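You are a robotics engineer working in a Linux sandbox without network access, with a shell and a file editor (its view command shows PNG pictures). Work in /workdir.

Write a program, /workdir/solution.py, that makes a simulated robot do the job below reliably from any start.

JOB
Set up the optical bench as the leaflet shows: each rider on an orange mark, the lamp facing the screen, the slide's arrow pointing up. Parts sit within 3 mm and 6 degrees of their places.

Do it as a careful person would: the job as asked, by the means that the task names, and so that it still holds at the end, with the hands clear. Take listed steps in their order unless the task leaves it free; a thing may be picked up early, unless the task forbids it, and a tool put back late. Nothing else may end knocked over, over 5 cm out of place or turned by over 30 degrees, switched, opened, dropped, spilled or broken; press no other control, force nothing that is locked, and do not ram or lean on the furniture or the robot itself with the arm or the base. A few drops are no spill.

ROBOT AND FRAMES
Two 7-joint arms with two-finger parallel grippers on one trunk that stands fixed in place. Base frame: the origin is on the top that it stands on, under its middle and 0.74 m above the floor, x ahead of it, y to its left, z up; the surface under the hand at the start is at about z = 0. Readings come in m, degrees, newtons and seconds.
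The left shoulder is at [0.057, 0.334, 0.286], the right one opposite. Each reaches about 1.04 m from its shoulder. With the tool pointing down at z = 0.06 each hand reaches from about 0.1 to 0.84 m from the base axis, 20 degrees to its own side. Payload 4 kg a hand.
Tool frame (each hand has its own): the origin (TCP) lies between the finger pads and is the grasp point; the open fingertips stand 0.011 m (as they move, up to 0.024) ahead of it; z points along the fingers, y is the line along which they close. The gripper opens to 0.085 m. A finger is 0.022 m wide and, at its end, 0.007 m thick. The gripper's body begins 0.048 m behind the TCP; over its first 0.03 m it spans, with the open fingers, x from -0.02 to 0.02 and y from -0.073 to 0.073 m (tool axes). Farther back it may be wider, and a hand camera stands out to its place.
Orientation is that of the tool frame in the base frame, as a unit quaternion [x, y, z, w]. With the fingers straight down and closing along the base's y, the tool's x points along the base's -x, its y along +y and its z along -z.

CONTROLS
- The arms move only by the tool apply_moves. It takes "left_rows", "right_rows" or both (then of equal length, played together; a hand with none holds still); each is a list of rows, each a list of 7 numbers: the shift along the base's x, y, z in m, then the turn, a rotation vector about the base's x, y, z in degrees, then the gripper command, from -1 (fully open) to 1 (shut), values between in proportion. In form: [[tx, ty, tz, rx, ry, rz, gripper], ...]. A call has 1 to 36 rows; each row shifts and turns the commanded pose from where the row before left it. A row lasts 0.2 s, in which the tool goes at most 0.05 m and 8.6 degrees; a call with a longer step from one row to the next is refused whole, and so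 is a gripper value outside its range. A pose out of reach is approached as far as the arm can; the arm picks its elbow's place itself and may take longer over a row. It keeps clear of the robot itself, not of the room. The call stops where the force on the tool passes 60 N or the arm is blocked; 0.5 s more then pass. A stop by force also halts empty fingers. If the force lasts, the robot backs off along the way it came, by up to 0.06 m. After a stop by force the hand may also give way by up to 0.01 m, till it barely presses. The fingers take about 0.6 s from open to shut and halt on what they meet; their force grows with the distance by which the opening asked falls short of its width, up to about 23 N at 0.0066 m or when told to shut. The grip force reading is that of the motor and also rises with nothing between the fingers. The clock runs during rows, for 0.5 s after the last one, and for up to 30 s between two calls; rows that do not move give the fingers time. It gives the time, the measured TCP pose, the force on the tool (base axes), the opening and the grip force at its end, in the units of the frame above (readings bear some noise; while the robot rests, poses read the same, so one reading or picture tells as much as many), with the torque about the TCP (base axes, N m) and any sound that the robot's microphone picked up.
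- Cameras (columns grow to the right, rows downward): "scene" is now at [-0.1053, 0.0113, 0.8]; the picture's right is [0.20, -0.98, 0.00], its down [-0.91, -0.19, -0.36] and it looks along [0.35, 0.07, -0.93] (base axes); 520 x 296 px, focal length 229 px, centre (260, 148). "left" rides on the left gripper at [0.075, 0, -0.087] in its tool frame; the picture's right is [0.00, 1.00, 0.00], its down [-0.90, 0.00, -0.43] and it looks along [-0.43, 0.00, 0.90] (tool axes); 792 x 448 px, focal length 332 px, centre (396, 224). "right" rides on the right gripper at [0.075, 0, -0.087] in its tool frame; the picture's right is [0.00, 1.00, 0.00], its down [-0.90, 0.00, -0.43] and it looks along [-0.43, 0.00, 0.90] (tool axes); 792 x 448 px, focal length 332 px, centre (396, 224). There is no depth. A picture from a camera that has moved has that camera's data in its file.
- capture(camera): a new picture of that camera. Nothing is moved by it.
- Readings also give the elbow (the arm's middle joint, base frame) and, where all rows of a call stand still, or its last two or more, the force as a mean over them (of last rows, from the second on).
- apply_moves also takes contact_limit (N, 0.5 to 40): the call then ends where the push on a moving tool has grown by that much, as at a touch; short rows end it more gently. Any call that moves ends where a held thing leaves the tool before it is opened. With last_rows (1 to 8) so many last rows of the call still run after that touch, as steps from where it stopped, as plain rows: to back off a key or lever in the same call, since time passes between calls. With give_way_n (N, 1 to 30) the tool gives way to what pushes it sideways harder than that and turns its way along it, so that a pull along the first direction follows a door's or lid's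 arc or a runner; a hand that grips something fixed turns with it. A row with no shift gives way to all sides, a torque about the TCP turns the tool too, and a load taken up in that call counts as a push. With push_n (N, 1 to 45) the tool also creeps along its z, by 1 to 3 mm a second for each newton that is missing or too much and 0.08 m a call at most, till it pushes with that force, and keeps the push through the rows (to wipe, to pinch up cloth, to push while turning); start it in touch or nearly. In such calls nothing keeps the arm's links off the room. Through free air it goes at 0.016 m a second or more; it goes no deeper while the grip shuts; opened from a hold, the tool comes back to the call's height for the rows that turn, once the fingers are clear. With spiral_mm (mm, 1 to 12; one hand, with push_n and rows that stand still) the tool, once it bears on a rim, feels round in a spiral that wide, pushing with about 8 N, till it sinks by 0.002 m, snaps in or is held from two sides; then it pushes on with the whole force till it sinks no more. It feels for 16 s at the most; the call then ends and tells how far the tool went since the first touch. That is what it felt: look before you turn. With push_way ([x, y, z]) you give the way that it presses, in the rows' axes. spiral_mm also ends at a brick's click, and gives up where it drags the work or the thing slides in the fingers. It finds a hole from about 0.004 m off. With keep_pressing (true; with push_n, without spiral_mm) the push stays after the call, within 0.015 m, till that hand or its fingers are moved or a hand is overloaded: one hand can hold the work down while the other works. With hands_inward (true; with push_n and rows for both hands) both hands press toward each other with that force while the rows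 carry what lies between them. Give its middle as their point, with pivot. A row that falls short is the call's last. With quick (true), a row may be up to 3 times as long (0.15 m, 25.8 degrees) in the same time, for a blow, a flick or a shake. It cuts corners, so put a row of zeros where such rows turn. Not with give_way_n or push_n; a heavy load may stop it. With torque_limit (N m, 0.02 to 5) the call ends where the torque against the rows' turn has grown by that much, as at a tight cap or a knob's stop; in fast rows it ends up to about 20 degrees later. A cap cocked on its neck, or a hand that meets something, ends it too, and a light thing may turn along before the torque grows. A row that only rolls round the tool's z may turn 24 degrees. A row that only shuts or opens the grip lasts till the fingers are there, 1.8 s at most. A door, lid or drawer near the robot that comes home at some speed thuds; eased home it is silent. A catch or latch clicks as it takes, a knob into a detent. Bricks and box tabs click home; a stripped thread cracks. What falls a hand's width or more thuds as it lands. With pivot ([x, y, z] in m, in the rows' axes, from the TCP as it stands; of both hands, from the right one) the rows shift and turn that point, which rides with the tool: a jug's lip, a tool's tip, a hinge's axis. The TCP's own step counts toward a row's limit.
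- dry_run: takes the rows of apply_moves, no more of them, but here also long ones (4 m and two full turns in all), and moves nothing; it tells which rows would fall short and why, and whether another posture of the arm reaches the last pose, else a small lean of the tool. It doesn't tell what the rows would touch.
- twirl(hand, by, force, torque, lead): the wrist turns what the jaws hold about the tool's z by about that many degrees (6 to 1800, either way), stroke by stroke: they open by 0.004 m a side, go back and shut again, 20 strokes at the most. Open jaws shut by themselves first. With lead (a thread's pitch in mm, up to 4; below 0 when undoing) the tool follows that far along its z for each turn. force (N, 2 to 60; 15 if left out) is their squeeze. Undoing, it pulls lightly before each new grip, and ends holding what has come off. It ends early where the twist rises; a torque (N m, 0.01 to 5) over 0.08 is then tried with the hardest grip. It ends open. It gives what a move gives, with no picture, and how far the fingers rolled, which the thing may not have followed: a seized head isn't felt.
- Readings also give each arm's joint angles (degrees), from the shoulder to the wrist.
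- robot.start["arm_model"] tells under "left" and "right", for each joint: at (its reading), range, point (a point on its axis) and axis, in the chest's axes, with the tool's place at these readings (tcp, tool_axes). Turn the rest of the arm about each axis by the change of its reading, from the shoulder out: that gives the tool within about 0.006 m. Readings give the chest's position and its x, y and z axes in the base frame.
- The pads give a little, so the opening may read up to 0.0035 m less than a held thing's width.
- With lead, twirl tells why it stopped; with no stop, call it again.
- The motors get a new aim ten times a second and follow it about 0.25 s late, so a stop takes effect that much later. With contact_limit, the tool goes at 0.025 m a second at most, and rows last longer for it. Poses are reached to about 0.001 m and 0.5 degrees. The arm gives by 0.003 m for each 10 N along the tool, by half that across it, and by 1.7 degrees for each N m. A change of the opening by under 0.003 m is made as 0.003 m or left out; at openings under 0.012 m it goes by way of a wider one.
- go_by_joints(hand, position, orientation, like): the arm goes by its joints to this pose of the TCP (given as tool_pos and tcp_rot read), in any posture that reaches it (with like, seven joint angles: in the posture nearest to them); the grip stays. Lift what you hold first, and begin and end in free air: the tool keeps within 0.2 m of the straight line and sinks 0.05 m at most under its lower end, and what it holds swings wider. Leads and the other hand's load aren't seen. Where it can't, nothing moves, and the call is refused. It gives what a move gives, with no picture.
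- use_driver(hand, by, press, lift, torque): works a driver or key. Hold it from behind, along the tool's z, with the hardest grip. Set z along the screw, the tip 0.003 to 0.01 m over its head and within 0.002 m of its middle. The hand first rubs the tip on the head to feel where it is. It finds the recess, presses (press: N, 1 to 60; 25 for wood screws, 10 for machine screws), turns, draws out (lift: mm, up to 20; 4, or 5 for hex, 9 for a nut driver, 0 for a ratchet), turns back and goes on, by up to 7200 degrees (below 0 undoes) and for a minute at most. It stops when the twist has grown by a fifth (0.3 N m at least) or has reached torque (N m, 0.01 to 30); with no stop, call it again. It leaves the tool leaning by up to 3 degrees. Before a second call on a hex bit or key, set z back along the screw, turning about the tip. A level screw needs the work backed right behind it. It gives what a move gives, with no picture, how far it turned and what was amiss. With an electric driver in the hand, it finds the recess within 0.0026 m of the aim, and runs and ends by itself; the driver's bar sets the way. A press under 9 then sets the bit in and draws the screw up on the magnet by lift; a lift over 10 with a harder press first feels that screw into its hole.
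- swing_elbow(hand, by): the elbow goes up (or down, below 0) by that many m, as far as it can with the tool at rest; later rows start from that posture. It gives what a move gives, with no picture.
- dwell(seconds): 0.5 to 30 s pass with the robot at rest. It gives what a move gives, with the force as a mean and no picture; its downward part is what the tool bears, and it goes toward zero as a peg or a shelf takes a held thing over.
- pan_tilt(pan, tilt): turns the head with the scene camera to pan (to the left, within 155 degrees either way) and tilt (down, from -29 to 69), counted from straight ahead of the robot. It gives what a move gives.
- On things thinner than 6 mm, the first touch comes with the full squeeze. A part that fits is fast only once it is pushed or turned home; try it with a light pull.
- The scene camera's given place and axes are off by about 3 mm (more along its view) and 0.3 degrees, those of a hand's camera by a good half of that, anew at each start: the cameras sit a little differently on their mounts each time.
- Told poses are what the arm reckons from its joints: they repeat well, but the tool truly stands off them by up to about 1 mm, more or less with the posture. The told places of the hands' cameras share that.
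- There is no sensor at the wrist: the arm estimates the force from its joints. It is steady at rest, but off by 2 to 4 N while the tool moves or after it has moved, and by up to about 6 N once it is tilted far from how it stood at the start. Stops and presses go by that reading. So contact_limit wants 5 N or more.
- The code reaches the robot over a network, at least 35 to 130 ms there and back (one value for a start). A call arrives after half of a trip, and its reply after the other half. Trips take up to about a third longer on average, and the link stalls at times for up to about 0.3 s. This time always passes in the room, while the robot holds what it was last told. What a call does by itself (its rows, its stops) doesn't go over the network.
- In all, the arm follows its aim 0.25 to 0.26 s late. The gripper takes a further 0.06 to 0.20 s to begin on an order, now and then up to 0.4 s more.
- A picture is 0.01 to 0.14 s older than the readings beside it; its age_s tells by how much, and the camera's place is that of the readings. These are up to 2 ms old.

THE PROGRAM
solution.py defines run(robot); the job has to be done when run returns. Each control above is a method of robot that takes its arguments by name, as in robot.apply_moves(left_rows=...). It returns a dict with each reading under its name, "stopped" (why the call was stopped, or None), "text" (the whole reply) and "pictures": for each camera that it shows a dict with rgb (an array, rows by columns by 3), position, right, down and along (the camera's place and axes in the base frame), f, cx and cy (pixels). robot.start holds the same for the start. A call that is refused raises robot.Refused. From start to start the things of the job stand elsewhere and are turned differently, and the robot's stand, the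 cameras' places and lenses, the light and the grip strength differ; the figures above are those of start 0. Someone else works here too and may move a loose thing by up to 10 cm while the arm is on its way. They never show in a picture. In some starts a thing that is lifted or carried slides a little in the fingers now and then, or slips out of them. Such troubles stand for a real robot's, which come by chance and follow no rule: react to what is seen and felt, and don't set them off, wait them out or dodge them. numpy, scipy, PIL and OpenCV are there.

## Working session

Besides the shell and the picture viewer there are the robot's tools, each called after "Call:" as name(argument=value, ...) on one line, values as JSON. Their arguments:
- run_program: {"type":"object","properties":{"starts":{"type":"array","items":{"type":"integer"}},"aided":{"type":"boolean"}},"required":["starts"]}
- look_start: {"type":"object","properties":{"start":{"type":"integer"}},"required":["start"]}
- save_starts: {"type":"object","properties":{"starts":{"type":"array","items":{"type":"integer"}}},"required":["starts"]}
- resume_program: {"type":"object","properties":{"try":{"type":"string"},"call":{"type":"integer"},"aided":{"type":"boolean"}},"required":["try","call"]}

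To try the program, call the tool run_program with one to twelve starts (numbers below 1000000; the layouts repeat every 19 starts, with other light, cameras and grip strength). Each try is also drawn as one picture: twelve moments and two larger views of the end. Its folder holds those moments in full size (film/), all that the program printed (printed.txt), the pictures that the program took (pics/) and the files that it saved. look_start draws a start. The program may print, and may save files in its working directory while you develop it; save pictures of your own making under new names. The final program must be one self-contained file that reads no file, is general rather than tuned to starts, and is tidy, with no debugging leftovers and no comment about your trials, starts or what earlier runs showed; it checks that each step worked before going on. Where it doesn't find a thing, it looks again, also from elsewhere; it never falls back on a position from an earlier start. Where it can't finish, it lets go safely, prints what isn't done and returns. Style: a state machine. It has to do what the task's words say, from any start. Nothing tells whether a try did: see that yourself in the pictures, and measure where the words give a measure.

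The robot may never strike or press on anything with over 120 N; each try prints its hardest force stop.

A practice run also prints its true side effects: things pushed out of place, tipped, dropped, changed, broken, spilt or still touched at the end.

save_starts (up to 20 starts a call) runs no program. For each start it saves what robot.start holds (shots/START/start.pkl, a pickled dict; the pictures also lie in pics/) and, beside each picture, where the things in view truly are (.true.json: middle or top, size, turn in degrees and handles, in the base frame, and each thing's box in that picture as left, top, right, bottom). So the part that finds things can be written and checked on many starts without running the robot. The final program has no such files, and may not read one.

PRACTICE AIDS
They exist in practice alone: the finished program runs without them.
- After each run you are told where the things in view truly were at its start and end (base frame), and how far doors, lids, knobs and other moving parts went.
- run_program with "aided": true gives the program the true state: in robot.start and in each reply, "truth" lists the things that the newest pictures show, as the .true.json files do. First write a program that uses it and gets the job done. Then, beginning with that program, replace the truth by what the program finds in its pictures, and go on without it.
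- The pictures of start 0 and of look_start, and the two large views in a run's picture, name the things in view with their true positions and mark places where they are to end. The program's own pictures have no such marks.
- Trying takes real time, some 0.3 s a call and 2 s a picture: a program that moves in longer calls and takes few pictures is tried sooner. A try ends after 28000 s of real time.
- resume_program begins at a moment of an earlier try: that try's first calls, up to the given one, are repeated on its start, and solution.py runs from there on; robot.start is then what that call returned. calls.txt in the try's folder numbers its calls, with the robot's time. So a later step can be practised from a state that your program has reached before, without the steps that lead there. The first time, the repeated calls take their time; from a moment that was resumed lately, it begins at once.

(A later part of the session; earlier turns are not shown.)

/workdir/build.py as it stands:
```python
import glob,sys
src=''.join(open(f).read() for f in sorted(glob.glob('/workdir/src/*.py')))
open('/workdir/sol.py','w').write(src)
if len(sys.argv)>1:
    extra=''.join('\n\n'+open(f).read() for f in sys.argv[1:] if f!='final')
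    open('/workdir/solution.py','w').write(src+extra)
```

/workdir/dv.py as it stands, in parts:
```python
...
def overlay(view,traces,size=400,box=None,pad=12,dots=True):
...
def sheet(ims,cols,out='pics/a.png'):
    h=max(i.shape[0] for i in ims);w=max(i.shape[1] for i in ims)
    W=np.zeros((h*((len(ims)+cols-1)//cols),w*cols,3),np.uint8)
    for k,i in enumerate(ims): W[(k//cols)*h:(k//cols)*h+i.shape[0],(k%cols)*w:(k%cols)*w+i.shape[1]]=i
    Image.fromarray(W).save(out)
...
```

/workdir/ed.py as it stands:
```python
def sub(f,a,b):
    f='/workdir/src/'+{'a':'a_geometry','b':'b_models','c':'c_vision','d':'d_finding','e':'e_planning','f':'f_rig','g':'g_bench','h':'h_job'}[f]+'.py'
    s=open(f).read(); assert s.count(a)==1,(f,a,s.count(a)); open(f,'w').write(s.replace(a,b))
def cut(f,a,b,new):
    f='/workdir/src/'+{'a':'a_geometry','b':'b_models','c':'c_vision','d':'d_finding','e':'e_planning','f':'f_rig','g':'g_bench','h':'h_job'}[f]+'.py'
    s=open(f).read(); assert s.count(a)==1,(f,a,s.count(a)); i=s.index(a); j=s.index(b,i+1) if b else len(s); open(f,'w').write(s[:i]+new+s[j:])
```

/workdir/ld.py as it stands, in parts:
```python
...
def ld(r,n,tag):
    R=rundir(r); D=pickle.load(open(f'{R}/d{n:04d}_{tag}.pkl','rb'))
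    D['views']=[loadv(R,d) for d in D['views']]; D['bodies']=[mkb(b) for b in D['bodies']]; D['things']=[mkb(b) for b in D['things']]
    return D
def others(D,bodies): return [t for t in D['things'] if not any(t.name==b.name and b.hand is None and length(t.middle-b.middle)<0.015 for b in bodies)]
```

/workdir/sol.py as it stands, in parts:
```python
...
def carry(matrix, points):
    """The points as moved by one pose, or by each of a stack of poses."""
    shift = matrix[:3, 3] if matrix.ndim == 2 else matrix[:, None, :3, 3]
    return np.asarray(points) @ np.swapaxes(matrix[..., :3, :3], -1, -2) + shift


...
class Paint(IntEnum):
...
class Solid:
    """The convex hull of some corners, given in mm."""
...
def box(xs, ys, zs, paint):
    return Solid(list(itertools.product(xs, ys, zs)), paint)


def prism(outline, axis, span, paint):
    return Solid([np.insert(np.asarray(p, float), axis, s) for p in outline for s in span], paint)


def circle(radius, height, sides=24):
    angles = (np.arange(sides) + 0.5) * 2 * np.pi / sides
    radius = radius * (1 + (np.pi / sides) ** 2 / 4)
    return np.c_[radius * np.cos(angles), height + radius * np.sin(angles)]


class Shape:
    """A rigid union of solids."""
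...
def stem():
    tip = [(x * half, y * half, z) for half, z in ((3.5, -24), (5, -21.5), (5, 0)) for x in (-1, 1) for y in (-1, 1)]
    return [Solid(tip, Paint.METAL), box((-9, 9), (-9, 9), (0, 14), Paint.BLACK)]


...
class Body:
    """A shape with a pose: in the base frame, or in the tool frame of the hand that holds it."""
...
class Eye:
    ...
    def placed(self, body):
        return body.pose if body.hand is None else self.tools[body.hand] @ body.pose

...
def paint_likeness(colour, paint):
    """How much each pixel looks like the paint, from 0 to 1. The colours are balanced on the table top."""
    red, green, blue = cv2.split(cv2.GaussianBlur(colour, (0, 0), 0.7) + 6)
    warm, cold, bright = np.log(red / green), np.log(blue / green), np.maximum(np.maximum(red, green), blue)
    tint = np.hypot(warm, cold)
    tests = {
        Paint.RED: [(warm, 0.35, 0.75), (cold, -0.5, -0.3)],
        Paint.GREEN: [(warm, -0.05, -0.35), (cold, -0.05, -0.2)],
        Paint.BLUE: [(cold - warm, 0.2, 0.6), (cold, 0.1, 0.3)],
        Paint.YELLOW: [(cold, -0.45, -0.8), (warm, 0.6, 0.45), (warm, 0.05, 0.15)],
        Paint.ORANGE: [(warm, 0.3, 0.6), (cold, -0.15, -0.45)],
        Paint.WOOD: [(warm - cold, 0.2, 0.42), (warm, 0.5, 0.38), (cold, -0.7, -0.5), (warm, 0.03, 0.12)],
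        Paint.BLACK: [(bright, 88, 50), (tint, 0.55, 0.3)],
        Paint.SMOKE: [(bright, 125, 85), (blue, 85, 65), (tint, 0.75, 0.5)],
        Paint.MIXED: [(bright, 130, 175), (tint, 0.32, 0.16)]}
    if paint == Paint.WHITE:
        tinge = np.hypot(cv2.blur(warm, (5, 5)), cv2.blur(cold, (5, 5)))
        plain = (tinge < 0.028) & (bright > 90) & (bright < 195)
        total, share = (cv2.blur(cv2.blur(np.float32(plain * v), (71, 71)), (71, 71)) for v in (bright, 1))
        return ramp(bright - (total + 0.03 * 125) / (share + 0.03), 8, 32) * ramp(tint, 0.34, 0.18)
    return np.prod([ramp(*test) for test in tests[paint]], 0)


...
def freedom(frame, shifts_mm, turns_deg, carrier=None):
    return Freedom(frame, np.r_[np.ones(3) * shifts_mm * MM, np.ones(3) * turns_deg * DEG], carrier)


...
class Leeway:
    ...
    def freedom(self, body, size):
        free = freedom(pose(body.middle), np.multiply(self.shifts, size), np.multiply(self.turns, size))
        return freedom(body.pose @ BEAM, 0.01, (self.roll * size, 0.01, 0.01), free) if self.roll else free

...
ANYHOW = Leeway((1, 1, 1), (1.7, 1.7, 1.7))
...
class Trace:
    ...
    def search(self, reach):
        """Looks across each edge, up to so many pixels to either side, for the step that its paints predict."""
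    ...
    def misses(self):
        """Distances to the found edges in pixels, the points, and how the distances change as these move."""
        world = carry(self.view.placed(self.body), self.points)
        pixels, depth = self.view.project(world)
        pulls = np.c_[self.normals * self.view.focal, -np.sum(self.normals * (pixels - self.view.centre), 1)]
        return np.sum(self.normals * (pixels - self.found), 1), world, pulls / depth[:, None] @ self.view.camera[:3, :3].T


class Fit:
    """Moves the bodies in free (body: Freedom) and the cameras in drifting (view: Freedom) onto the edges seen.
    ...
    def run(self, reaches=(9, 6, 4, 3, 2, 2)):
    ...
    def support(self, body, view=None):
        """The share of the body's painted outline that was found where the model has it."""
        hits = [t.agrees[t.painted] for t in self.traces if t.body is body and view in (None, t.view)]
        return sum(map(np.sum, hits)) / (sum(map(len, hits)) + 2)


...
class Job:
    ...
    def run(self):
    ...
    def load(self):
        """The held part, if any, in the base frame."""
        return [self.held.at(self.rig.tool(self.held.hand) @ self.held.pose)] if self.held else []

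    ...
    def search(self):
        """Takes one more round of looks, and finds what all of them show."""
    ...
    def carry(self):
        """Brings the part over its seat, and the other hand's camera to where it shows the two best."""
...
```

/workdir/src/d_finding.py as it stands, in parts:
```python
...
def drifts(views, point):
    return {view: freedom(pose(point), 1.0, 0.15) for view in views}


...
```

View /workdir/pics/a.png

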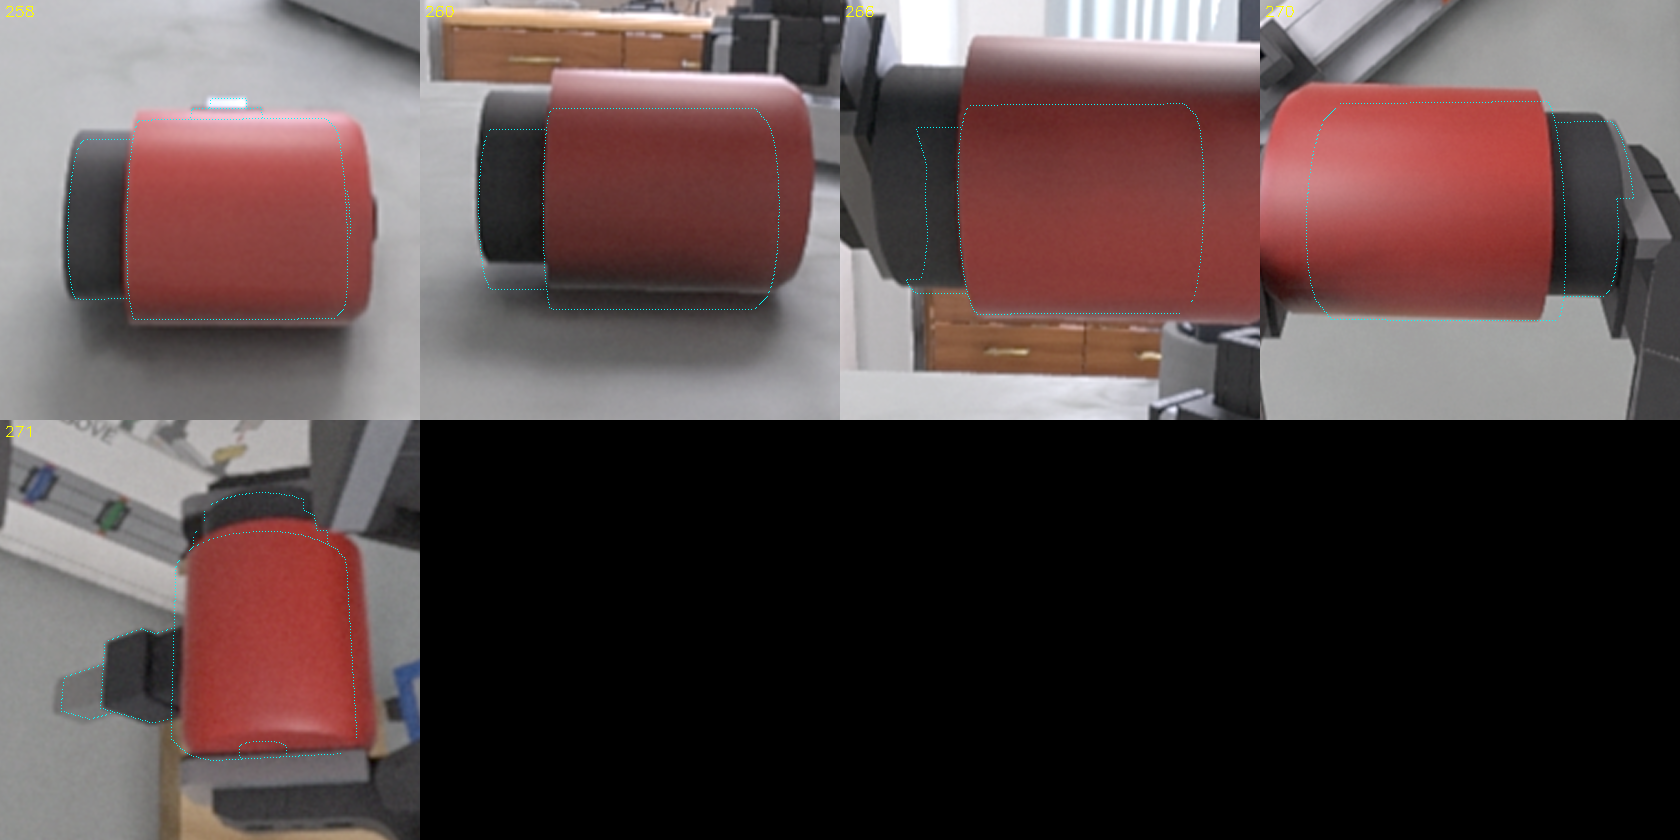

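```bash
cd /workdir && cat src/d_finding.py | sed -n 1,190p; cat t24.py; grep -n "^def " dv.py
```

```text
# ---------------------------------------------------------------- finding things

PLAN_STEP = 3 * MM
HOLE_FLOOR = 4 * MM
SUPPORTS = ("board", "rail")
CLUTTER = {Paint.ORANGE: 0.07, Paint.BLUE: 0.53}
ANY_TURNS = np.array([facing((0, 0, 0), way, (0.3, 0.5, 0.8))[:3, :3] @ spin(Z * angle * DEG)
                      for way in spread_directions(110) for angle in range(0, 360, 20)])
UPRIGHT_TURNS = spin(np.outer(np.arange(0, 360, 5) * DEG, Z))


def tally(views, points, paint, known, grown=1, least=1):
    votes = np.array([view.votes(points, paint, known, grown) for view in views])
    return votes.sum(0) / np.maximum(np.count_nonzero(votes, 0) + 0.5, least)


def plan_points(height):
    return lattice(*(np.arange(*WORK_AREA[:, k], PLAN_STEP) for k in (0, 1)), [height])[:, :, 0]


def sweep(views, known, probes, headings):
    """The upright pose at which the probes (paint, point in mm, weight) score best, and that score from 0 to 1."""
    plans = {(paint, height): tally(views, plan_points(height * MM), paint, known, 3).astype(np.float32)
             for paint, height in {(paint, point[2]) for paint, point, _ in probes}}
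    best = (-np.inf, None)
    for heading in headings:
        total = 0
        for paint, point, weight in probes:
            plan, shift = plans[paint, point[2]], spin(Z * heading * DEG) @ point * MM / PLAN_STEP
            total = total + weight * cv2.warpAffine(plan, np.array([[1, 0, -shift[1]], [0, 1, -shift[0]]]), plan.shape[::-1])
        total = cv2.GaussianBlur(total, (0, 0), 1)
        if total.max() > best[0]:
            cell = np.array(np.unravel_index(total.argmax(), total.shape))
            best = (total.max(), upright((*(WORK_AREA[0] + cell * PLAN_STEP), 0), heading))
    return best[1], best[0] / sum(abs(weight) for *_, weight in probes)


def drifts(views, point):
    return {view: freedom(pose(point), 1.0, 0.15) for view in views}


def find_leaflet(views):
    probes = [(Paint.MIXED, (z * 0.536, y, z), 1) for z in (8, 70, 140) for y in (-200, -100, 0, 100, 200)]
    probes += [(Paint.MIXED, (-6, y, 0), -1) for y in (-200, -100, 0, 100, 200)]
    probes += [(Paint.MIXED, (z * 0.536, y, z), -1.5) for z in (8, 70) for y in (-222, 222)]
    found, score = sweep(views, [], probes, range(-60, 61, 2))
    return Body("leaflet", leaflet_shape(), found) if score > 0.3 else None


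def find_marks(views, known, rail):
    """Where the four orange marks are along the rail."""
    along = np.arange(-190, 190, 0.5)
    strips = lattice(along, [-33, -31, -29, -27, 27, 29, 31, 33], [24])[:, :, 0] * MM
    profile = np.maximum(tally(views, carry(rail.pose, strips), Paint.ORANGE, known) + 0.5, 0).mean(1)
    marks = []
    for _ in range(4):
        near = np.abs(along - along[ndimage.uniform_filter1d(profile, 20).argmax()]) < 14
        if profile[near].max() < 0.3:
            return None
        marks.append(np.average(along[near], weights=profile[near]) * MM)
        profile[near] = 0
    return sorted(marks)


def find_rail(views, known):
    """The rail and its marks, or None."""
    probes = [(Paint.ORANGE, (x, y, 24), weight) for y in (-30, 30)
              for x, weight in ((-192, -0.4), (-170, 1), (-148, -0.4), (148, -0.4), (170, 1), (192, -0.4))]
    probes += [(Paint.RED, (-207, 0, 42), 1), (Paint.RED, (207, 0, 42), -0.5), (Paint.BLACK, (207, 0, 42), 0.5)]
    found, score = sweep(views, known, probes, np.arange(0, 360, 1.5))
    rail = Body("rail", rail_shape((-0.17, 0.17)), found)
    for _ in range(2):
        Fit({rail: FLAT_ON_TABLE.freedom(rail, 5)}, views, known, drifts(views, rail.middle)).run((6, 4, 3, 2))
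        marks = find_marks(views, known, rail)
        if score < 0.35 or marks is None:
            return None
        rail.shape = rail_shape(marks)
    return rail, marks


def find_boards(views, known):
    rim = [(100 * side, y) for side in (-1, 1) for y in (-100, 0, 100)] + [(x, 130 * side) for side in (-1, 1) for x in (-70, 0, 70)]
    probes = [(Paint.WOOD, (x * scale, y * scale, 22), weight) for x, y in rim for scale, weight in ((0.95, 1), (1.08, -0.7))]
    boards = []
    for _ in range(2):
        found, score = sweep(views, known + boards, probes, range(0, 180, 3))
        if score > 0.25:
            board = Body("board", board_shape(), found)
            Fit({board: FLAT_ON_TABLE.freedom(board, 8)}, views, known + boards, drifts(views, board.middle)).run()
            boards.append(board)
    return boards


def find_clutter(views, known):
    """Large coloured things that aren't part of the kit: cloth lies low, a stand's foot has a rod above it."""
    found = []
    for paint, height in CLUTTER.items():
        points = plan_points(0.015)
        patches, count = ndimage.label(ndimage.binary_opening(tally(views, points, paint, known) > 0.1, np.ones((11, 11))))
        for k in range(1, count + 1):
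            outline = points[patches == k][:, :2]
            outline = cv2.approxPolyDP(cv2.convexHull(np.float32(outline / MM)), 4, True)[:, 0]
            found.append(Body("clutter", Shape([prism(outline, 2, (0, height / MM), Paint.MIXED)], 8 * MM), np.eye(4)))
    return found


def find_walls(views, known):
    """Walls are taken to rise wherever the table top ends, ahead of the robot and to its right."""
    walls, outward = [], np.arange(0.5, 0.9, 0.004)
    for heading, across in ((0, np.arange(-0.55, 0.6, 0.01)), (-90, np.arange(0.1, 0.55, 0.01))):
        points, steps = carry(turn(Z, heading), lattice(outward, across, [0])[:, :, 0]), []
        for view in views:
            tone = np.log(sample(view.colour, view.project(points)[0]) + 6)
            tone[view.votes(points, Paint.WHITE, known) == 0] = np.nan
            steps.append(length(tone[4:] - tone[:-4]))
        steps = np.ma.masked_invalid(np.hstack(steps))
        edge = outward[2:-2][np.argmax(np.ma.median(steps, 1).filled(0) * ramp(steps.count(1), 10, 30))]
        walls.append(Body("wall", Shape([box((edge / MM, 1200), (-1000, 1000), (0, 1200), Paint.MIXED)]), turn(Z, heading)))
    return walls


def painted_spots(views, known, kind, around=None, reach=0.17):
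    """Middles of the compact places where the views agree on the kind's paint, the fullest first."""
    step = 5 * MM
    low, high = WORK_AREA if around is None else np.clip([around[:2] - reach, around[:2] + reach], *WORK_AREA)
    points = lattice(np.arange(low[0], high[0], step), np.arange(low[1], high[1], step), np.arange(0.003, 0.1, step))
    mass = np.maximum(tally(views, points, kind.paint, known, 3, 2.5) - 0.35, 0)
    heaps = ndimage.gaussian_filter(mass, 2, mode="constant")
    heaps -= 3 * ndimage.uniform_filter(heaps, (33, 33, 1), mode="nearest")
    points, heaps, mass = points[mass > 0], heaps[mass > 0], mass[mass > 0]
    while heaps.max(initial=0) > 0.004:
        spot = points[heaps.argmax()]
        done = length(points - spot) < 0.025
        for _ in range(3):
            near = length(points - spot) < kind.shape.radius + step
            spot = np.average(points[near], 0, mass[near])
        heaps[done | (length(points - spot) < kind.shape.radius + step)] = 0
        yield spot


def colour_match(body, guesses, views, known):
    """For each guess of the body's pose: the area (mm2 a view) that has the right paint, less that which hasn't."""
    directions, points, paints = body.shape.aspects
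    total, count = np.zeros(len(guesses)), 0
    for view in views:
        placed = guesses if body.hand is None else view.tools[body.hand] @ guesses
        toward = np.einsum("kij,ki->kj", placed[:, :3, :3], view.camera[:3, 3] - carry(placed, [body.shape.middle])[:, 0])
        aspect = (toward @ directions.T).argmax(1)
        world = carry(placed.astype(np.float32), points[aspect])
        count += view.inside(view.project(world[0, 0])[0])
        for paint in set(np.unique(paints[np.unique(aspect)])) - UNPAINTED:
            own = paints[aspect] == paint
            columns = own.any(0)
            total += np.sum(view.votes(world[:, columns], paint, known) * own[:, columns], 1) * 9
    return total / max(count, 1)


def floor_under(points, known, rim):
    """The height of the table, board or rail under each point, with the outlines widened by rim."""
    floor = np.zeros(points.shape[:-1])
    for body in (b for b in known if b.name in SUPPORTS):
        local = carry(inverse(body.pose), points)
        for high in (solid.corners.max(0) for solid in body.shape.solids[:2]):
            floor = np.maximum(floor, (np.abs(local[..., :2]) < high[:2] + rim).all(-1) * high[2])
    return floor


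def unrest(shape, guesses, known):
    """How far each pose is from resting on the table, the rail, a board, or in a board's hole."""
    points = carry(guesses, shape.skin[::1 + len(shape.skin) // 200])
    floor = floor_under(points, known, -3 * MM)
    lowest = carry(guesses, shape.corners)[..., 2].min(1)
    gap = np.abs(np.minimum((points[..., 2] - floor).min(1), lowest))
    in_hole = (Paint.METAL in shape.paints) & (guesses[:, 2, 2] > 0.99) & floor.any(1)
    return np.maximum(np.where(in_hole, np.minimum(gap, np.abs(lowest - HOLE_FLOOR)), gap) - 2.5 * MM, 0)


def climb(body, guesses, score, leeway, sizes):
    """Improves the best guesses by trial and error, and returns the body at the best one."""
    random = np.random.default_rng(0)
    guesses = guesses[np.argsort(-score(guesses))[:24]]
    for size in sizes:
        trials = leeway.nudged(body.shape, np.tile(guesses, (288 // len(guesses), 1, 1)), size, random)
        trials = np.concatenate([guesses, trials])
        scores = score(trials).reshape(-1, len(guesses))
        winners = scores.argmax(0) * len(guesses) + np.arange(len(guesses))
        guesses = trials[winners[np.argsort(-scores.max(0))[:max(2, len(guesses) * 2 // 3)]]]
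    return body.at(guesses[0], body.hand)
from ld import *
import sol
# re-run follow on the dumps of run 010 with the new code
def terr(body,world,truth):
    c=carry(world,body.shape.middle); T=[t for t in truth if t['name'].endswith(body.name)]
    if not T: return ''
    t=min(T,key=lambda t:length(c-t['centre'])); dy=(heading(world)-t['yaw']+(90 if body.name in('slide','screen') else 0)+90)%180-90
    return '[%s yaw %.1f tilt %.1f/%s]'%(np.round((c-t['centre'])/MM,1),dy,np.degrees(np.arccos(min(1,world[2,2]))),t['tilt'])
if __name__=='__main__':
  for n in map(int,sys.argv[2:]):
    D=ld(sys.argv[1],n,'follow'); b=D['bodies'][0]; vs=D['views']; kn=others(D,[b]); t=time.time()
    if b.hand:
        w=vs[-1].robot[HANDS.index(b.hand)].shape; rolls=b.name in('lamp','lens') and abs(b.pose[1,0])<0.5
        b=squared(b,rolls); lee=ROLLING if rolls else PINCHED; down=-vs[-1].tools[b.hand][2,:3]*(1,0,1); st=[down*5*MM,down*10*MM]
    else: lee,st=RESTING,[]
    s=follow(b,vs,kn,lee,0.9 if b.hand and len(vs)>1 else 0.62,st); t=time.time()-t
    gone=b.at(shifted(b.pose,np.array([0.0,0.03,0] if b.hand else [0.03,0.04,0])),b.hand); g=settle(gone,vs,kn,lee,4,(8,4,2))
    print(n,len(vs),b.name,b.hand,'sup %.2f m %.2f sh %d'%(s.support,s.match,s.shown),np.round((s.body.middle-b.middle)/MM,1),'%.1f'%angle_between(s.body.pose,b.pose),terr(s.body,vs[-1].placed(s.body),D['truth']),'gone %.2f %.2f %d'%(g.support,g.match,g.shown),'%.1fs'%t)
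5:def toolpose(r,h): return pose(r[h+'_tool_pos'],Rotation.from_quat(r[h+'_tcp_rot']).as_matrix())
6:def campose(p): return pose(p['position'],Rotation.from_matrix(np.array([p['right'],p['down'],p['along']]).T).as_matrix())
7:def mkview(p,r,hand=None,bal=None):
14:def load(f,bal=None,other=None,w=0.085,wo=0.085):
18:def overlay(view,traces,size=400,box=None,pad=12,dots=True):
34:def sheet(ims,cols,out='pics/a.png'):
39:def show(T): return 'p=%s r=%s'%(np.round(T[:3,3]/MM,1),np.round(Rotation.from_matrix(T[:3,:3]).as_euler('xyz',degrees=True),1))
40:def edge_report(res,body,minn=6):
66:def rect(view,T,ax,level,ur,vr,s=8,gam=0.6):
```

```bash
cd /workdir && sed -n 190,300p src/d_finding.py; sed -n 18,38p dv.py; cat > t26.py <<'E'
from ld import *
# t26.py run:n:tag ...  trace dots at the dumped pose (k=0: before, 1: after)
ims=[]
for a in sys.argv[1:]:
    r,n,k=a.split(':'); D=ld(r,int(n),'follow'); b=D['bodies'][int(k)]; vs=D['views']; kn=others(D,[b])
    res=Fit({b:ANYHOW.freedom(b,1)},vs,kn,drifts(vs,carry(vs[0].placed(b),b.shape.middle))).run((3,2,2))
    print(a,b.name,'%.2f'%res.support(b))
    ims+=[overlay(v,[t for t in res.traces if t.view is v],400) for v in vs]
sheet(ims,4)
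E
python t26.py 014_start1:260:0 014_start1:178:1 013_start7:257:1 013_start7:163:1
```

```text
    return body.at(guesses[0], body.hand)


@dataclass
class Sighting:
    """A fitted body, how well its edges and its paints bear it out (each up to 1), and how much of it showed."""
    body: Body
    support: float = 0
    match: float = 0
    shown: int = 0
    evidence: float = 0
    unrest: float = 0

    @property
    def merit(self):
        return self.support + min(self.match, 2 * self.support) / 2 - min(self.unrest / MM, 12) / 30

    @property
    def absent(self):
        return self.shown > 25 and self.support < 0.3 and self.match < 0.05


def judge(body, result, views, known):
    area = 9 * np.count_nonzero(body.shape.aspects[2]) / len(body.shape.aspects[2])
    match = colour_match(body, body.pose[None], views, [other for other in known if other is not body])[0] / area
    return Sighting(body, result.support(body), match, result.shown(body), result.evidence(body) + 40 * match)


def settle(body, views, known, leeway, size, reaches=(6, 4, 3, 2, 2)):
    """A copy of the body, fitted to the edges near its pose. The last view sets the frame."""
    body, middle = body.at(body.pose, body.hand), carry(views[-1].placed(body), body.shape.middle)
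    result = Fit({body: leeway.freedom(body, size)}, views, known, drifts(views[:-1], middle))
    return judge(body, result.run(reaches), views, known)


def about_middle(body, motion):
    return body.at(body.pose @ pose(body.shape.middle) @ motion @ pose(-body.shape.middle), body.hand)


def rested(body, known):
    """The body, tipped onto the steadiest side of its hull that nearly faces down, and set on the floor."""
    sides = ConvexHull(body.shape.corners).equations
    normals = sides[:, :3] @ body.pose[:3, :3].T
    heights = -sides @ np.r_[body.shape.skin.mean(0), 1] + ramp(-normals[:, 2], 0.94, 0)
    axes = Rotation.align_vectors(-Z, normals[heights.argmin()])[0].as_matrix() @ body.pose[:3, :3]
    tipped = pose(body.middle - axes @ body.shape.middle, axes)
    corners = carry(tipped, body.shape.corners)
    return body.at(shifted(tipped, Z * np.max(floor_under(corners, known, -3 * MM) - corners[:, 2])))


def recognise(name, spot, views, known):
    """The likeliest pose of a part of this kind whose paint is seen at the spot."""
    kind = KINDS[name]
    body, shape = Body(name, kind.shape, np.eye(4)), kind.shape
    views = [v for v in views if v.inside(v.project(spot)[0], 10) and v.cast(v.robot, v.project([spot])[0])[3][0] < 0]
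    views = sorted(views, key=lambda v: -length(v.camera[:3, 3] - spot))[-4:]
    if len(views) < 2:
        return Sighting(body)
    heart = shape.aspects[1][shape.aspects[2] == kind.paint].mean(0)

    def score(guesses):
        return colour_match(body, guesses, views, known) - np.minimum(unrest(shape, guesses, known) / MM, 15) * 25

    standing = climb(body, poses(spot - UPRIGHT_TURNS @ heart, UPRIGHT_TURNS), score, STANDING, (6, 5, 3, 2, 1.5))
    lying = climb(body, poses(spot - ANY_TURNS @ heart, ANY_TURNS), score, ANYHOW, (5, 4, 3, 2, 1.5, 1))
    turns = [np.eye(4), *kind.lookalikes]
    standing = [settle(about_middle(standing, motion), views, known, STANDING, 5) for motion in turns if motion[2, 2] > 0.99]
    lying = [settle(about_middle(lying, motion), views, known, ANYHOW, 4) for motion in turns]
    resting = [settle(rested(sighting.body, known), views, known, RESTING, 2) for sighting in lying]
    for sighting in standing + resting + lying:
        sighting.unrest = unrest(shape, sighting.body.pose[None], known)[0]
    return max(standing + resting + lying, key=lambda s: s.merit - 0.08 * any(s is other for other in lying))


def find_parts(name, count, views, known, around=None):
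    found = []
    for spot in itertools.islice(painted_spots(views, known, KINDS[name], around), count + 3):
        sighting = recognise(name, spot, views, known + [s.body for s in found])
        if sighting.merit > 0.55:
            found.append(sighting)
        if sum(s.merit > 0.85 for s in found) >= count:
            break
    return sorted(found, key=lambda s: -s.merit)[:count]


def follow(body, views, known, leeway, convincing, steps=()):
    """The body fitted anew near its last pose or, unless its support there is convincing, where it fits clearly better.

    steps: shifts that it is likely to have made.
    """
    reaches = (9, 6, 4, 3, 2, 2)
    near = settle(body, views, known, leeway, 1.5, reaches)
    if near.support > convincing:
        return near
    random, copies = np.random.default_rng(1), np.tile(body.pose, (300, 1, 1))
    guesses = np.concatenate([leeway.nudged(body.shape, copies, size, random) for size in (3, 6, 12)])
    best = climb(body, guesses, lambda trials: colour_match(body, trials, views, known), leeway, (4, 3, 2, 1.5, 1))
    rolled = [body.pose @ BEAM @ turn(X, leeway.roll * k) @ inverse(BEAM) for k in (-10, -5, 5, 10) if leeway.roll]
    starts = [body.at(start, body.hand) for start in [body.pose, *rolled, *(shifted(body.pose, step) for step in steps)]]
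    starts += [about_middle(best, motion) for motion in [np.eye(4), *KINDS[body.name].lookalikes]]
    far = [settle(start, views, known, leeway, 4, reaches) for start in starts]
    gains = [s.evidence - near.evidence - min(length(s.body.middle - body.middle) / MM, 25) / 3 for s in far]
    return far[np.argmax(gains)] if max(gains) > 5 else near


def squared(held, rolls):
    """The held part, turned about the TCP until its faces, or the axis of its round, lie along the pads."""
    closing = held.pose[1, :3]
    ideal = unit(closing * ((0, 1, 1) if rolls else np.abs(closing) == np.abs(closing).max()))
    return held.at(pose(axes=spin(np.cross(held.pose[:3, :3] @ ideal, Y))) @ held.pose, held.hand)
def overlay(view,traces,size=400,box=None,pad=12,dots=True):
    ts=[t for t in traces if t.view is view]
    px=np.vstack([t.project()[1] for t in ts]) if ts else np.array([[0,0],view.size])
    if box is None:
        c=(px.min(0)+px.max(0))/2; h=(px.max(0)-px.min(0)).max()/2+pad; box=(c[0]-h,c[1]-h,2*h)
    s=size/box[2]
    M=np.array([[s,0,-box[0]*s],[0,s,-box[1]*s]])
    img=np.clip(255*(np.clip(view.colour,0,255)/255.)**0.65,0,255).astype(np.uint8)
    im=cv2.warpAffine(img,M,(size,size),flags=cv2.INTER_CUBIC)
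    if dots:
      for t in ts:
        ok=t.agrees
        for p,o in zip(t.project()[1],ok):
            q=(M@np.r_[p,1])*16
            cv2.circle(im,(int(q[0]),int(q[1])),18,(0,255,255) if o else (255,0,255),-1,cv2.LINE_AA,4)
    return im[::-1,::-1]
def sheet(ims,cols,out='pics/a.png'):
    h=max(i.shape[0] for i in ims);w=max(i.shape[1] for i in ims)
    W=np.zeros((h*((len(ims)+cols-1)//cols),w*cols,3),np.uint8)
    for k,i in enumerate(ims): W[(k//cols)*h:(k//cols)*h+i.shape[0],(k%cols)*w:(k%cols)*w+i.shape[1]]=i
    Image.fromarray(W).save(out)
014_start1:260:0 lamp 0.37
014_start1:178:1 lamp 0.64
013_start7:257:1 lens 0.61
013_start7:163:1 lamp 0.76
```

View /workdir/pics/a.png

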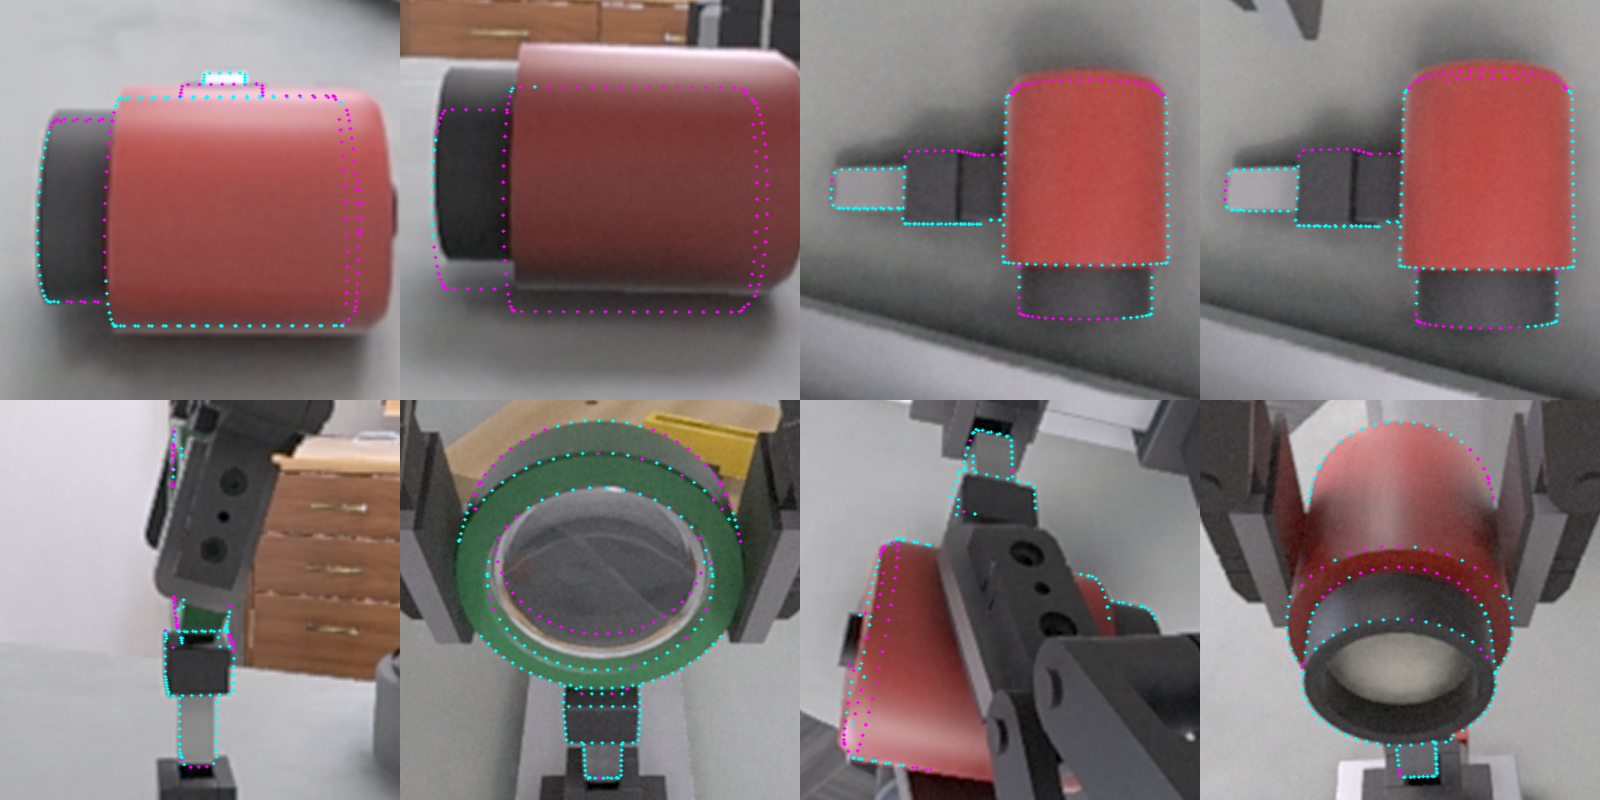

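```bash
cd /workdir && python - <<'E'
from ed import *
sub('c','Paint.RED: [(warm, 0.35, 0.75), (cold, -0.5, -0.3)],','Paint.RED: [(warm + cold, 0.12, 0.42), (warm, 0.1, 0.25), (cold, -0.5, -0.3)],')
E
python build.py; cat > t27.py <<'E'
from ld import *
import re,os
name=sys.argv[1]
def cases(name,runs):
    out=[]
    for R in runs:
        for l in open(R+'/log.txt'):
            m=re.search(r'follow \[(.*?)\] (\w+) (\w+) sup ([\d.]+).* err \[(.*?)\]',l)
            if m and m[2]==name and ',' in m[1] and np.abs(np.array(m[5].split(),float)).max()<2.6: out.append((R,int(m[1].split(',')[-1])))
    return out
if __name__=='__main__':
  C=cases(name,sorted(glob.glob('runs/01[34]*')))[::2]; print(len(C))
  DS=[ld(os.path.basename(R),n,'follow') for R,n in C]
  def ev(shape):
    tot=[];ev=[]
    for D in DS:
        b=D['bodies'][1]; kn=others(D,[b]); b=Body(b.name,shape,b.pose,b.hand); vs=D['views']
        r=Fit({b:ANYHOW.freedom(b,1)},vs,kn,drifts(vs[:-1],carry(vs[-1].placed(b),b.shape.middle))).run((4,3,2,2))
        m=np.concatenate([np.exp(-0.5*(t.misses()[0][t.outline]/0.7)**2)*(t.weight[t.outline]>0.15) for t in r.traces])
        tot.append(r.support(b)); ev.append(m.mean())
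    return np.mean(tot),np.mean(ev)
  def lamp(rear=-24,ch=2,chr=2,front=18,nr=16,nf=30,bt=-26,br=5,R=20,fch=0):
    return Shape(stem()+[box((-8, 8), (-6, 6), (14, 26), Paint.BLACK),
        Solid([(x, *p) for x, radius in ((rear, R-chr), (rear+ch, R), (front-fch, R))+(((front,R-fch),) if fch else ()) for p in circle(radius, 45)], Paint.RED),
        prism(circle(nr, 45), 0, (front, nf), Paint.BLACK), prism(circle(br, 45, 12), 0, (bt, rear), Paint.BLACK)])
  def lens(g=0,ri=22,ro=28,t=6):
    outer, inner = circle(ro, 45), circle(ri, 45)
    ring = [prism([outer[k - 1], outer[k], inner[k], inner[k - 1]], 0, (-t, t), Paint.GREEN) for k in range(24)]
    return Shape(stem() + [box((-5, 5), (-6, 6), (14, 17.5), Paint.BLACK)] + ring+([prism(inner,0,(-g,g),Paint.METAL)] if g else []))
  f={'lamp':lamp,'lens':lens}[name]
  for a in sys.argv[2:]:
    t=time.time(); print(a,'%.3f %.3f'%ev(eval('f(%s)'%a)),'%.0fs'%(time.time()-t),flush=True)
E
(python t27.py lamp "" rear=-25 rear=-25.9 "rear=-25,ch=3,chr=3" "rear=-25.9,ch=3,chr=3" "rear=-25.9,ch=4,chr=3" "rear=-25.9,ch=4,chr=4" "rear=-25.9,ch=3,chr=3,bt=-27" > o1.txt 2>&1 &  python t27.py lens "" g=1 g=2 g=3 g=4 "g=2,ri=22.5" "g=2,ri=23" "g=2,ri=21.5" > o2.txt 2>&1; wait); cat o1.txt o2.txt
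```

```text
17
 0.803 0.592 2s
rear=-25 0.859 0.629 1s
rear=-25.9 0.900 0.671 1s
rear=-25,ch=3,chr=3 0.825 0.590 1s
rear=-25.9,ch=3,chr=3 0.884 0.639 1s
rear=-25.9,ch=4,chr=3 0.873 0.611 1s
rear=-25.9,ch=4,chr=4 0.840 0.591 1s
rear=-25.9,ch=3,chr=3,bt=-27 0.889 0.641 1s
15
 0.747 0.531 1s
g=1 0.825 0.576 1s
g=2 0.843 0.585 1s
g=3 0.800 0.547 1s
g=4 0.754 0.528 1s
g=2,ri=22.5 0.818 0.564 1s
g=2,ri=23 0.767 0.540 1s
g=2,ri=21.5 0.829 0.587 1s
```

```bash
cd /workdir && B="rear=-26,bt=-26.5"; (python t27.py lamp "$B" "$B,ch=1.5,chr=1.5" "$B,ch=2.5,chr=2" "$B,ch=2,chr=2.5" "$B,ch=2,chr=3" "$B,ch=1,chr=1" "rear=-26,bt=-26.1" "rear=-26,bt=-27" "rear=-26,bt=-28" "rear=-26.5,bt=-27" "$B,front=17.5" "$B,front=18.5" "$B,nr=15.5" "$B,nr=16.5" "$B,nf=29.5" "$B,nf=30.5" "$B,R=19.7" "$B,R=20.3" "$B,fch=0.7" "$B,br=4" "$B,br=4.5" "$B,br=6" > o1.txt 2>&1 &  python t27.py lens g=1.5 g=2 g=2.5 "g=2,ri=21.7" "g=2,ro=27.7" "g=2,ro=28.3" "g=2,t=5.5" "g=2,t=6.5" > o2.txt 2>&1; wait); cat o1.txt o2.txt; grep -h -A12 '"name": "ray lamp"' shots/7/pics/*left.true.json | head -30 | tr -d '\n ' | cut -c1-400
```

```text
17
rear=-26,bt=-26.5 0.901 0.673 2s
rear=-26,bt=-26.5,ch=1.5,chr=1.5 0.894 0.656 1s
rear=-26,bt=-26.5,ch=2.5,chr=2 0.906 0.683 1s
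rear=-26,bt=-26.5,ch=2,chr=2.5 0.893 0.660 1s
rear=-26,bt=-26.5,ch=2,chr=3 0.892 0.658 1s
rear=-26,bt=-26.5,ch=1,chr=1 0.869 0.634 1s
rear=-26,bt=-26.1 0.900 0.674 1s
rear=-26,bt=-27 0.902 0.674 1s
rear=-26,bt=-28 0.904 0.676 1s
rear=-26.5,bt=-27 0.894 0.656 1s
rear=-26,bt=-26.5,front=17.5 0.868 0.634 1s
rear=-26,bt=-26.5,front=18.5 0.907 0.683 1s
rear=-26,bt=-26.5,nr=15.5 0.864 0.659 1s
rear=-26,bt=-26.5,nr=16.5 0.819 0.593 1s
rear=-26,bt=-26.5,nf=29.5 0.905 0.677 1s
rear=-26,bt=-26.5,nf=30.5 0.868 0.637 1s
rear=-26,bt=-26.5,R=19.7 0.859 0.634 1s
rear=-26,bt=-26.5,R=20.3 0.895 0.644 1s
rear=-26,bt=-26.5,fch=0.7 0.871 0.655 1s
rear=-26,bt=-26.5,br=4 0.893 0.669 1s
rear=-26,bt=-26.5,br=4.5 0.899 0.670 1s
rear=-26,bt=-26.5,br=6 0.896 0.674 1s
15
g=1.5 0.851 0.589 1s
g=2 0.843 0.585 1s
g=2.5 0.826 0.557 1s
g=2,ri=21.7 0.837 0.592 1s
g=2,ro=27.7 0.832 0.607 1s
g=2,ro=28.3 0.831 0.545 1s
g=2,t=5.5 0.850 0.609 1s
g=2,t=6.5 0.822 0.548 1s
{"time_s":0.0,"things":[{"name":"opticalrail","centre":[0.21,-0.052,0.021],"size":[0.42,0.07,0.042],"yaw":-65.0,"tilt":0,"foot_top_z":[0.0,0.042],"box":[26,0,115,27]},{"name":"rider","centre":[0.322,0.328,0.047],"size":[0.04,0.044,0.05],"yaw":-90.0,"tilt":0,"foot_top_z":[0.022,0.072],"box":[576,0,645,38]},{"name":"rider","centre":[0.322,0.238,0.047],"size":[0.04,0.044,0.05],"yaw":-90.0,"tilt":0,"f
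```

```bash
cd /workdir && python - <<'E'
import json,glob
seen={}
for f in glob.glob('shots/*/pics/*.true.json'):
    for t in json.load(open(f))['things']:
        seen.setdefault(t['name'],set()).add(tuple(t['size']))
for k,v in seen.items(): print(k,list(v)[:3])
E
B="rear=-26,ch=2.5,chr=2"; python t27.py lamp "$B,bt=-26.2" "$B,bt=-27" "$B,bt=-27.5" "$B,bt=-28" "$B,bt=-28,br=4" "$B,bt=-28,br=5.5" "$B,bt=-29" "$B,bt=-28,front=18.3,nf=29.8" "$B,bt=-28,front=18.3,nf=29.8,nr=15.8" "rear=-26,ch=3,chr=2,bt=-28"; python t27.py lens "g=1.5,t=5.8,ro=27.9" "g=1.5,t=5.7,ro=27.8,ri=21.8"
```

```text
17
rear=-26,ch=2.5,chr=2,bt=-26.2 0.905 0.684 2s
rear=-26,ch=2.5,chr=2,bt=-27 0.906 0.685 1s
rear=-26,ch=2.5,chr=2,bt=-27.5 0.909 0.687 1s
rear=-26,ch=2.5,chr=2,bt=-28 0.908 0.685 1s
rear=-26,ch=2.5,chr=2,bt=-28,br=4 0.898 0.679 1s
rear=-26,ch=2.5,chr=2,bt=-28,br=5.5 0.907 0.684 1s
rear=-26,ch=2.5,chr=2,bt=-29 0.911 0.685 1s
rear=-26,ch=2.5,chr=2,bt=-28,front=18.3,nf=29.8 0.913 0.695 1s
rear=-26,ch=2.5,chr=2,bt=-28,front=18.3,nf=29.8,nr=15.8 0.913 0.688 1s
rear=-26,ch=3,chr=2,bt=-28 0.909 0.692 1s
15
g=1.5,t=5.8,ro=27.9 0.853 0.619 1s
g=1.5,t=5.7,ro=27.8,ri=21.8 0.824 0.600 1sTraceback (most recent call last):
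  File "<stdin>", line 5, in <module>
KeyError: 'size'
```

```bash
cd /workdir && python - <<'E'
import json,glob
seen={}
for f in glob.glob('shots/*/pics/*.true.json'):
    for t in json.load(open(f))['things']:
        seen.setdefault(t['name'],set()).add(tuple(t.get('size',())))
for k,v in seen.items(): print(k,list(v)[:3])
E
```

```text
optical rail [(0.42, 0.07, 0.042)]
rider [(0.04, 0.044, 0.05)]
ray lamp [(0.056, 0.04, 0.089)]
slide frame [(0.018, 0.06, 0.078)]
mounted lens [(0.018, 0.056, 0.097)]
screen clip [(0.018, 0.09, 0.056)]
arrow slide [(0.05, 0.003, 0.05)]
white screen [(0.08, 0.003, 0.07)]
optics leaflet [(0.42, 0.193, 0.265)]
rider board [(0.2, 0.26, 0.034)]
optics board [(0.2, 0.26, 0.022)]
orange t-shirt [()]
```

```bash
cd /workdir && ls runs/014_start1/film | head -30; ls runs/014_start1/pics | head -8; tail -3 runs/014_start1/printed.txt; ls runs/009_start7/pics | head -8; cat src/a_geometry.py | sed -n 1,60p
```

```text
00_0s.png
01_50s.png
02_140s.png
03_178s.png
04_281s.png
05_353s.png
06_499s.png
07_625s.png
08_878s.png
09_1099s.png
10_1433s.png
11_1571s.png
000_left.json
000_left.png
000_right.json
000_right.png
000_scene.json
000_scene.png
007_left.json
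007_left.png
search: no free way for the left arm
search: no free way for the left arm
the bench is set up
000_left.json
000_left.png
000_right.json
000_right.png
000_scene.json
000_scene.png
009_left.json
009_left.png
"""Sets up an optical bench: riders onto the rail's marks, optics into the riders, plates into the optics.

Every part is a union of convex solids. The same models serve to find the parts in the pictures,
to choose grasps that keep clear of everything, and to line a held part up with its seat.
"""
import contextlib
import copy
import itertools
from collections import Counter
from dataclasses import dataclass, field
from enum import Enum, IntEnum, auto
from functools import cached_property, lru_cache, partial

import cv2
import numpy as np
from scipy import ndimage
from scipy.sparse import csgraph
from scipy.spatial import ConvexHull
from scipy.spatial.transform import Rotation

MM = 0.001
DEG = np.pi / 180
X, Y, Z = np.eye(3)


# ---------------------------------------------------------------- poses (4 x 4 matrices)

def pose(position=(0, 0, 0), axes=None):
    matrix = np.eye(4)
    matrix[:3, 3] = position
    if axes is not None:
        matrix[:3, :3] = axes
    return matrix


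def poses(positions, axes):
    matrices = np.tile(np.eye(4), (len(axes), 1, 1))
    matrices[:, :3, 3], matrices[:, :3, :3] = positions, axes
    return matrices


def spin(vectors):
    return Rotation.from_rotvec(vectors).as_matrix()


def turn(axis, degrees):
    return pose(axes=spin(np.asarray(axis) * degrees * DEG))


def spin_of(matrix):
    return Rotation.from_matrix(matrix[:3, :3]).as_rotvec()


def inverse(matrix):
    return pose(-matrix[:3, :3].T @ matrix[:3, 3], matrix[:3, :3].T)


def carry(matrix, points):
    """The points as moved by one pose, or by each of a stack of poses."""
    shift = matrix[:3, 3] if matrix.ndim == 2 else matrix[:, None, :3, 3]
```

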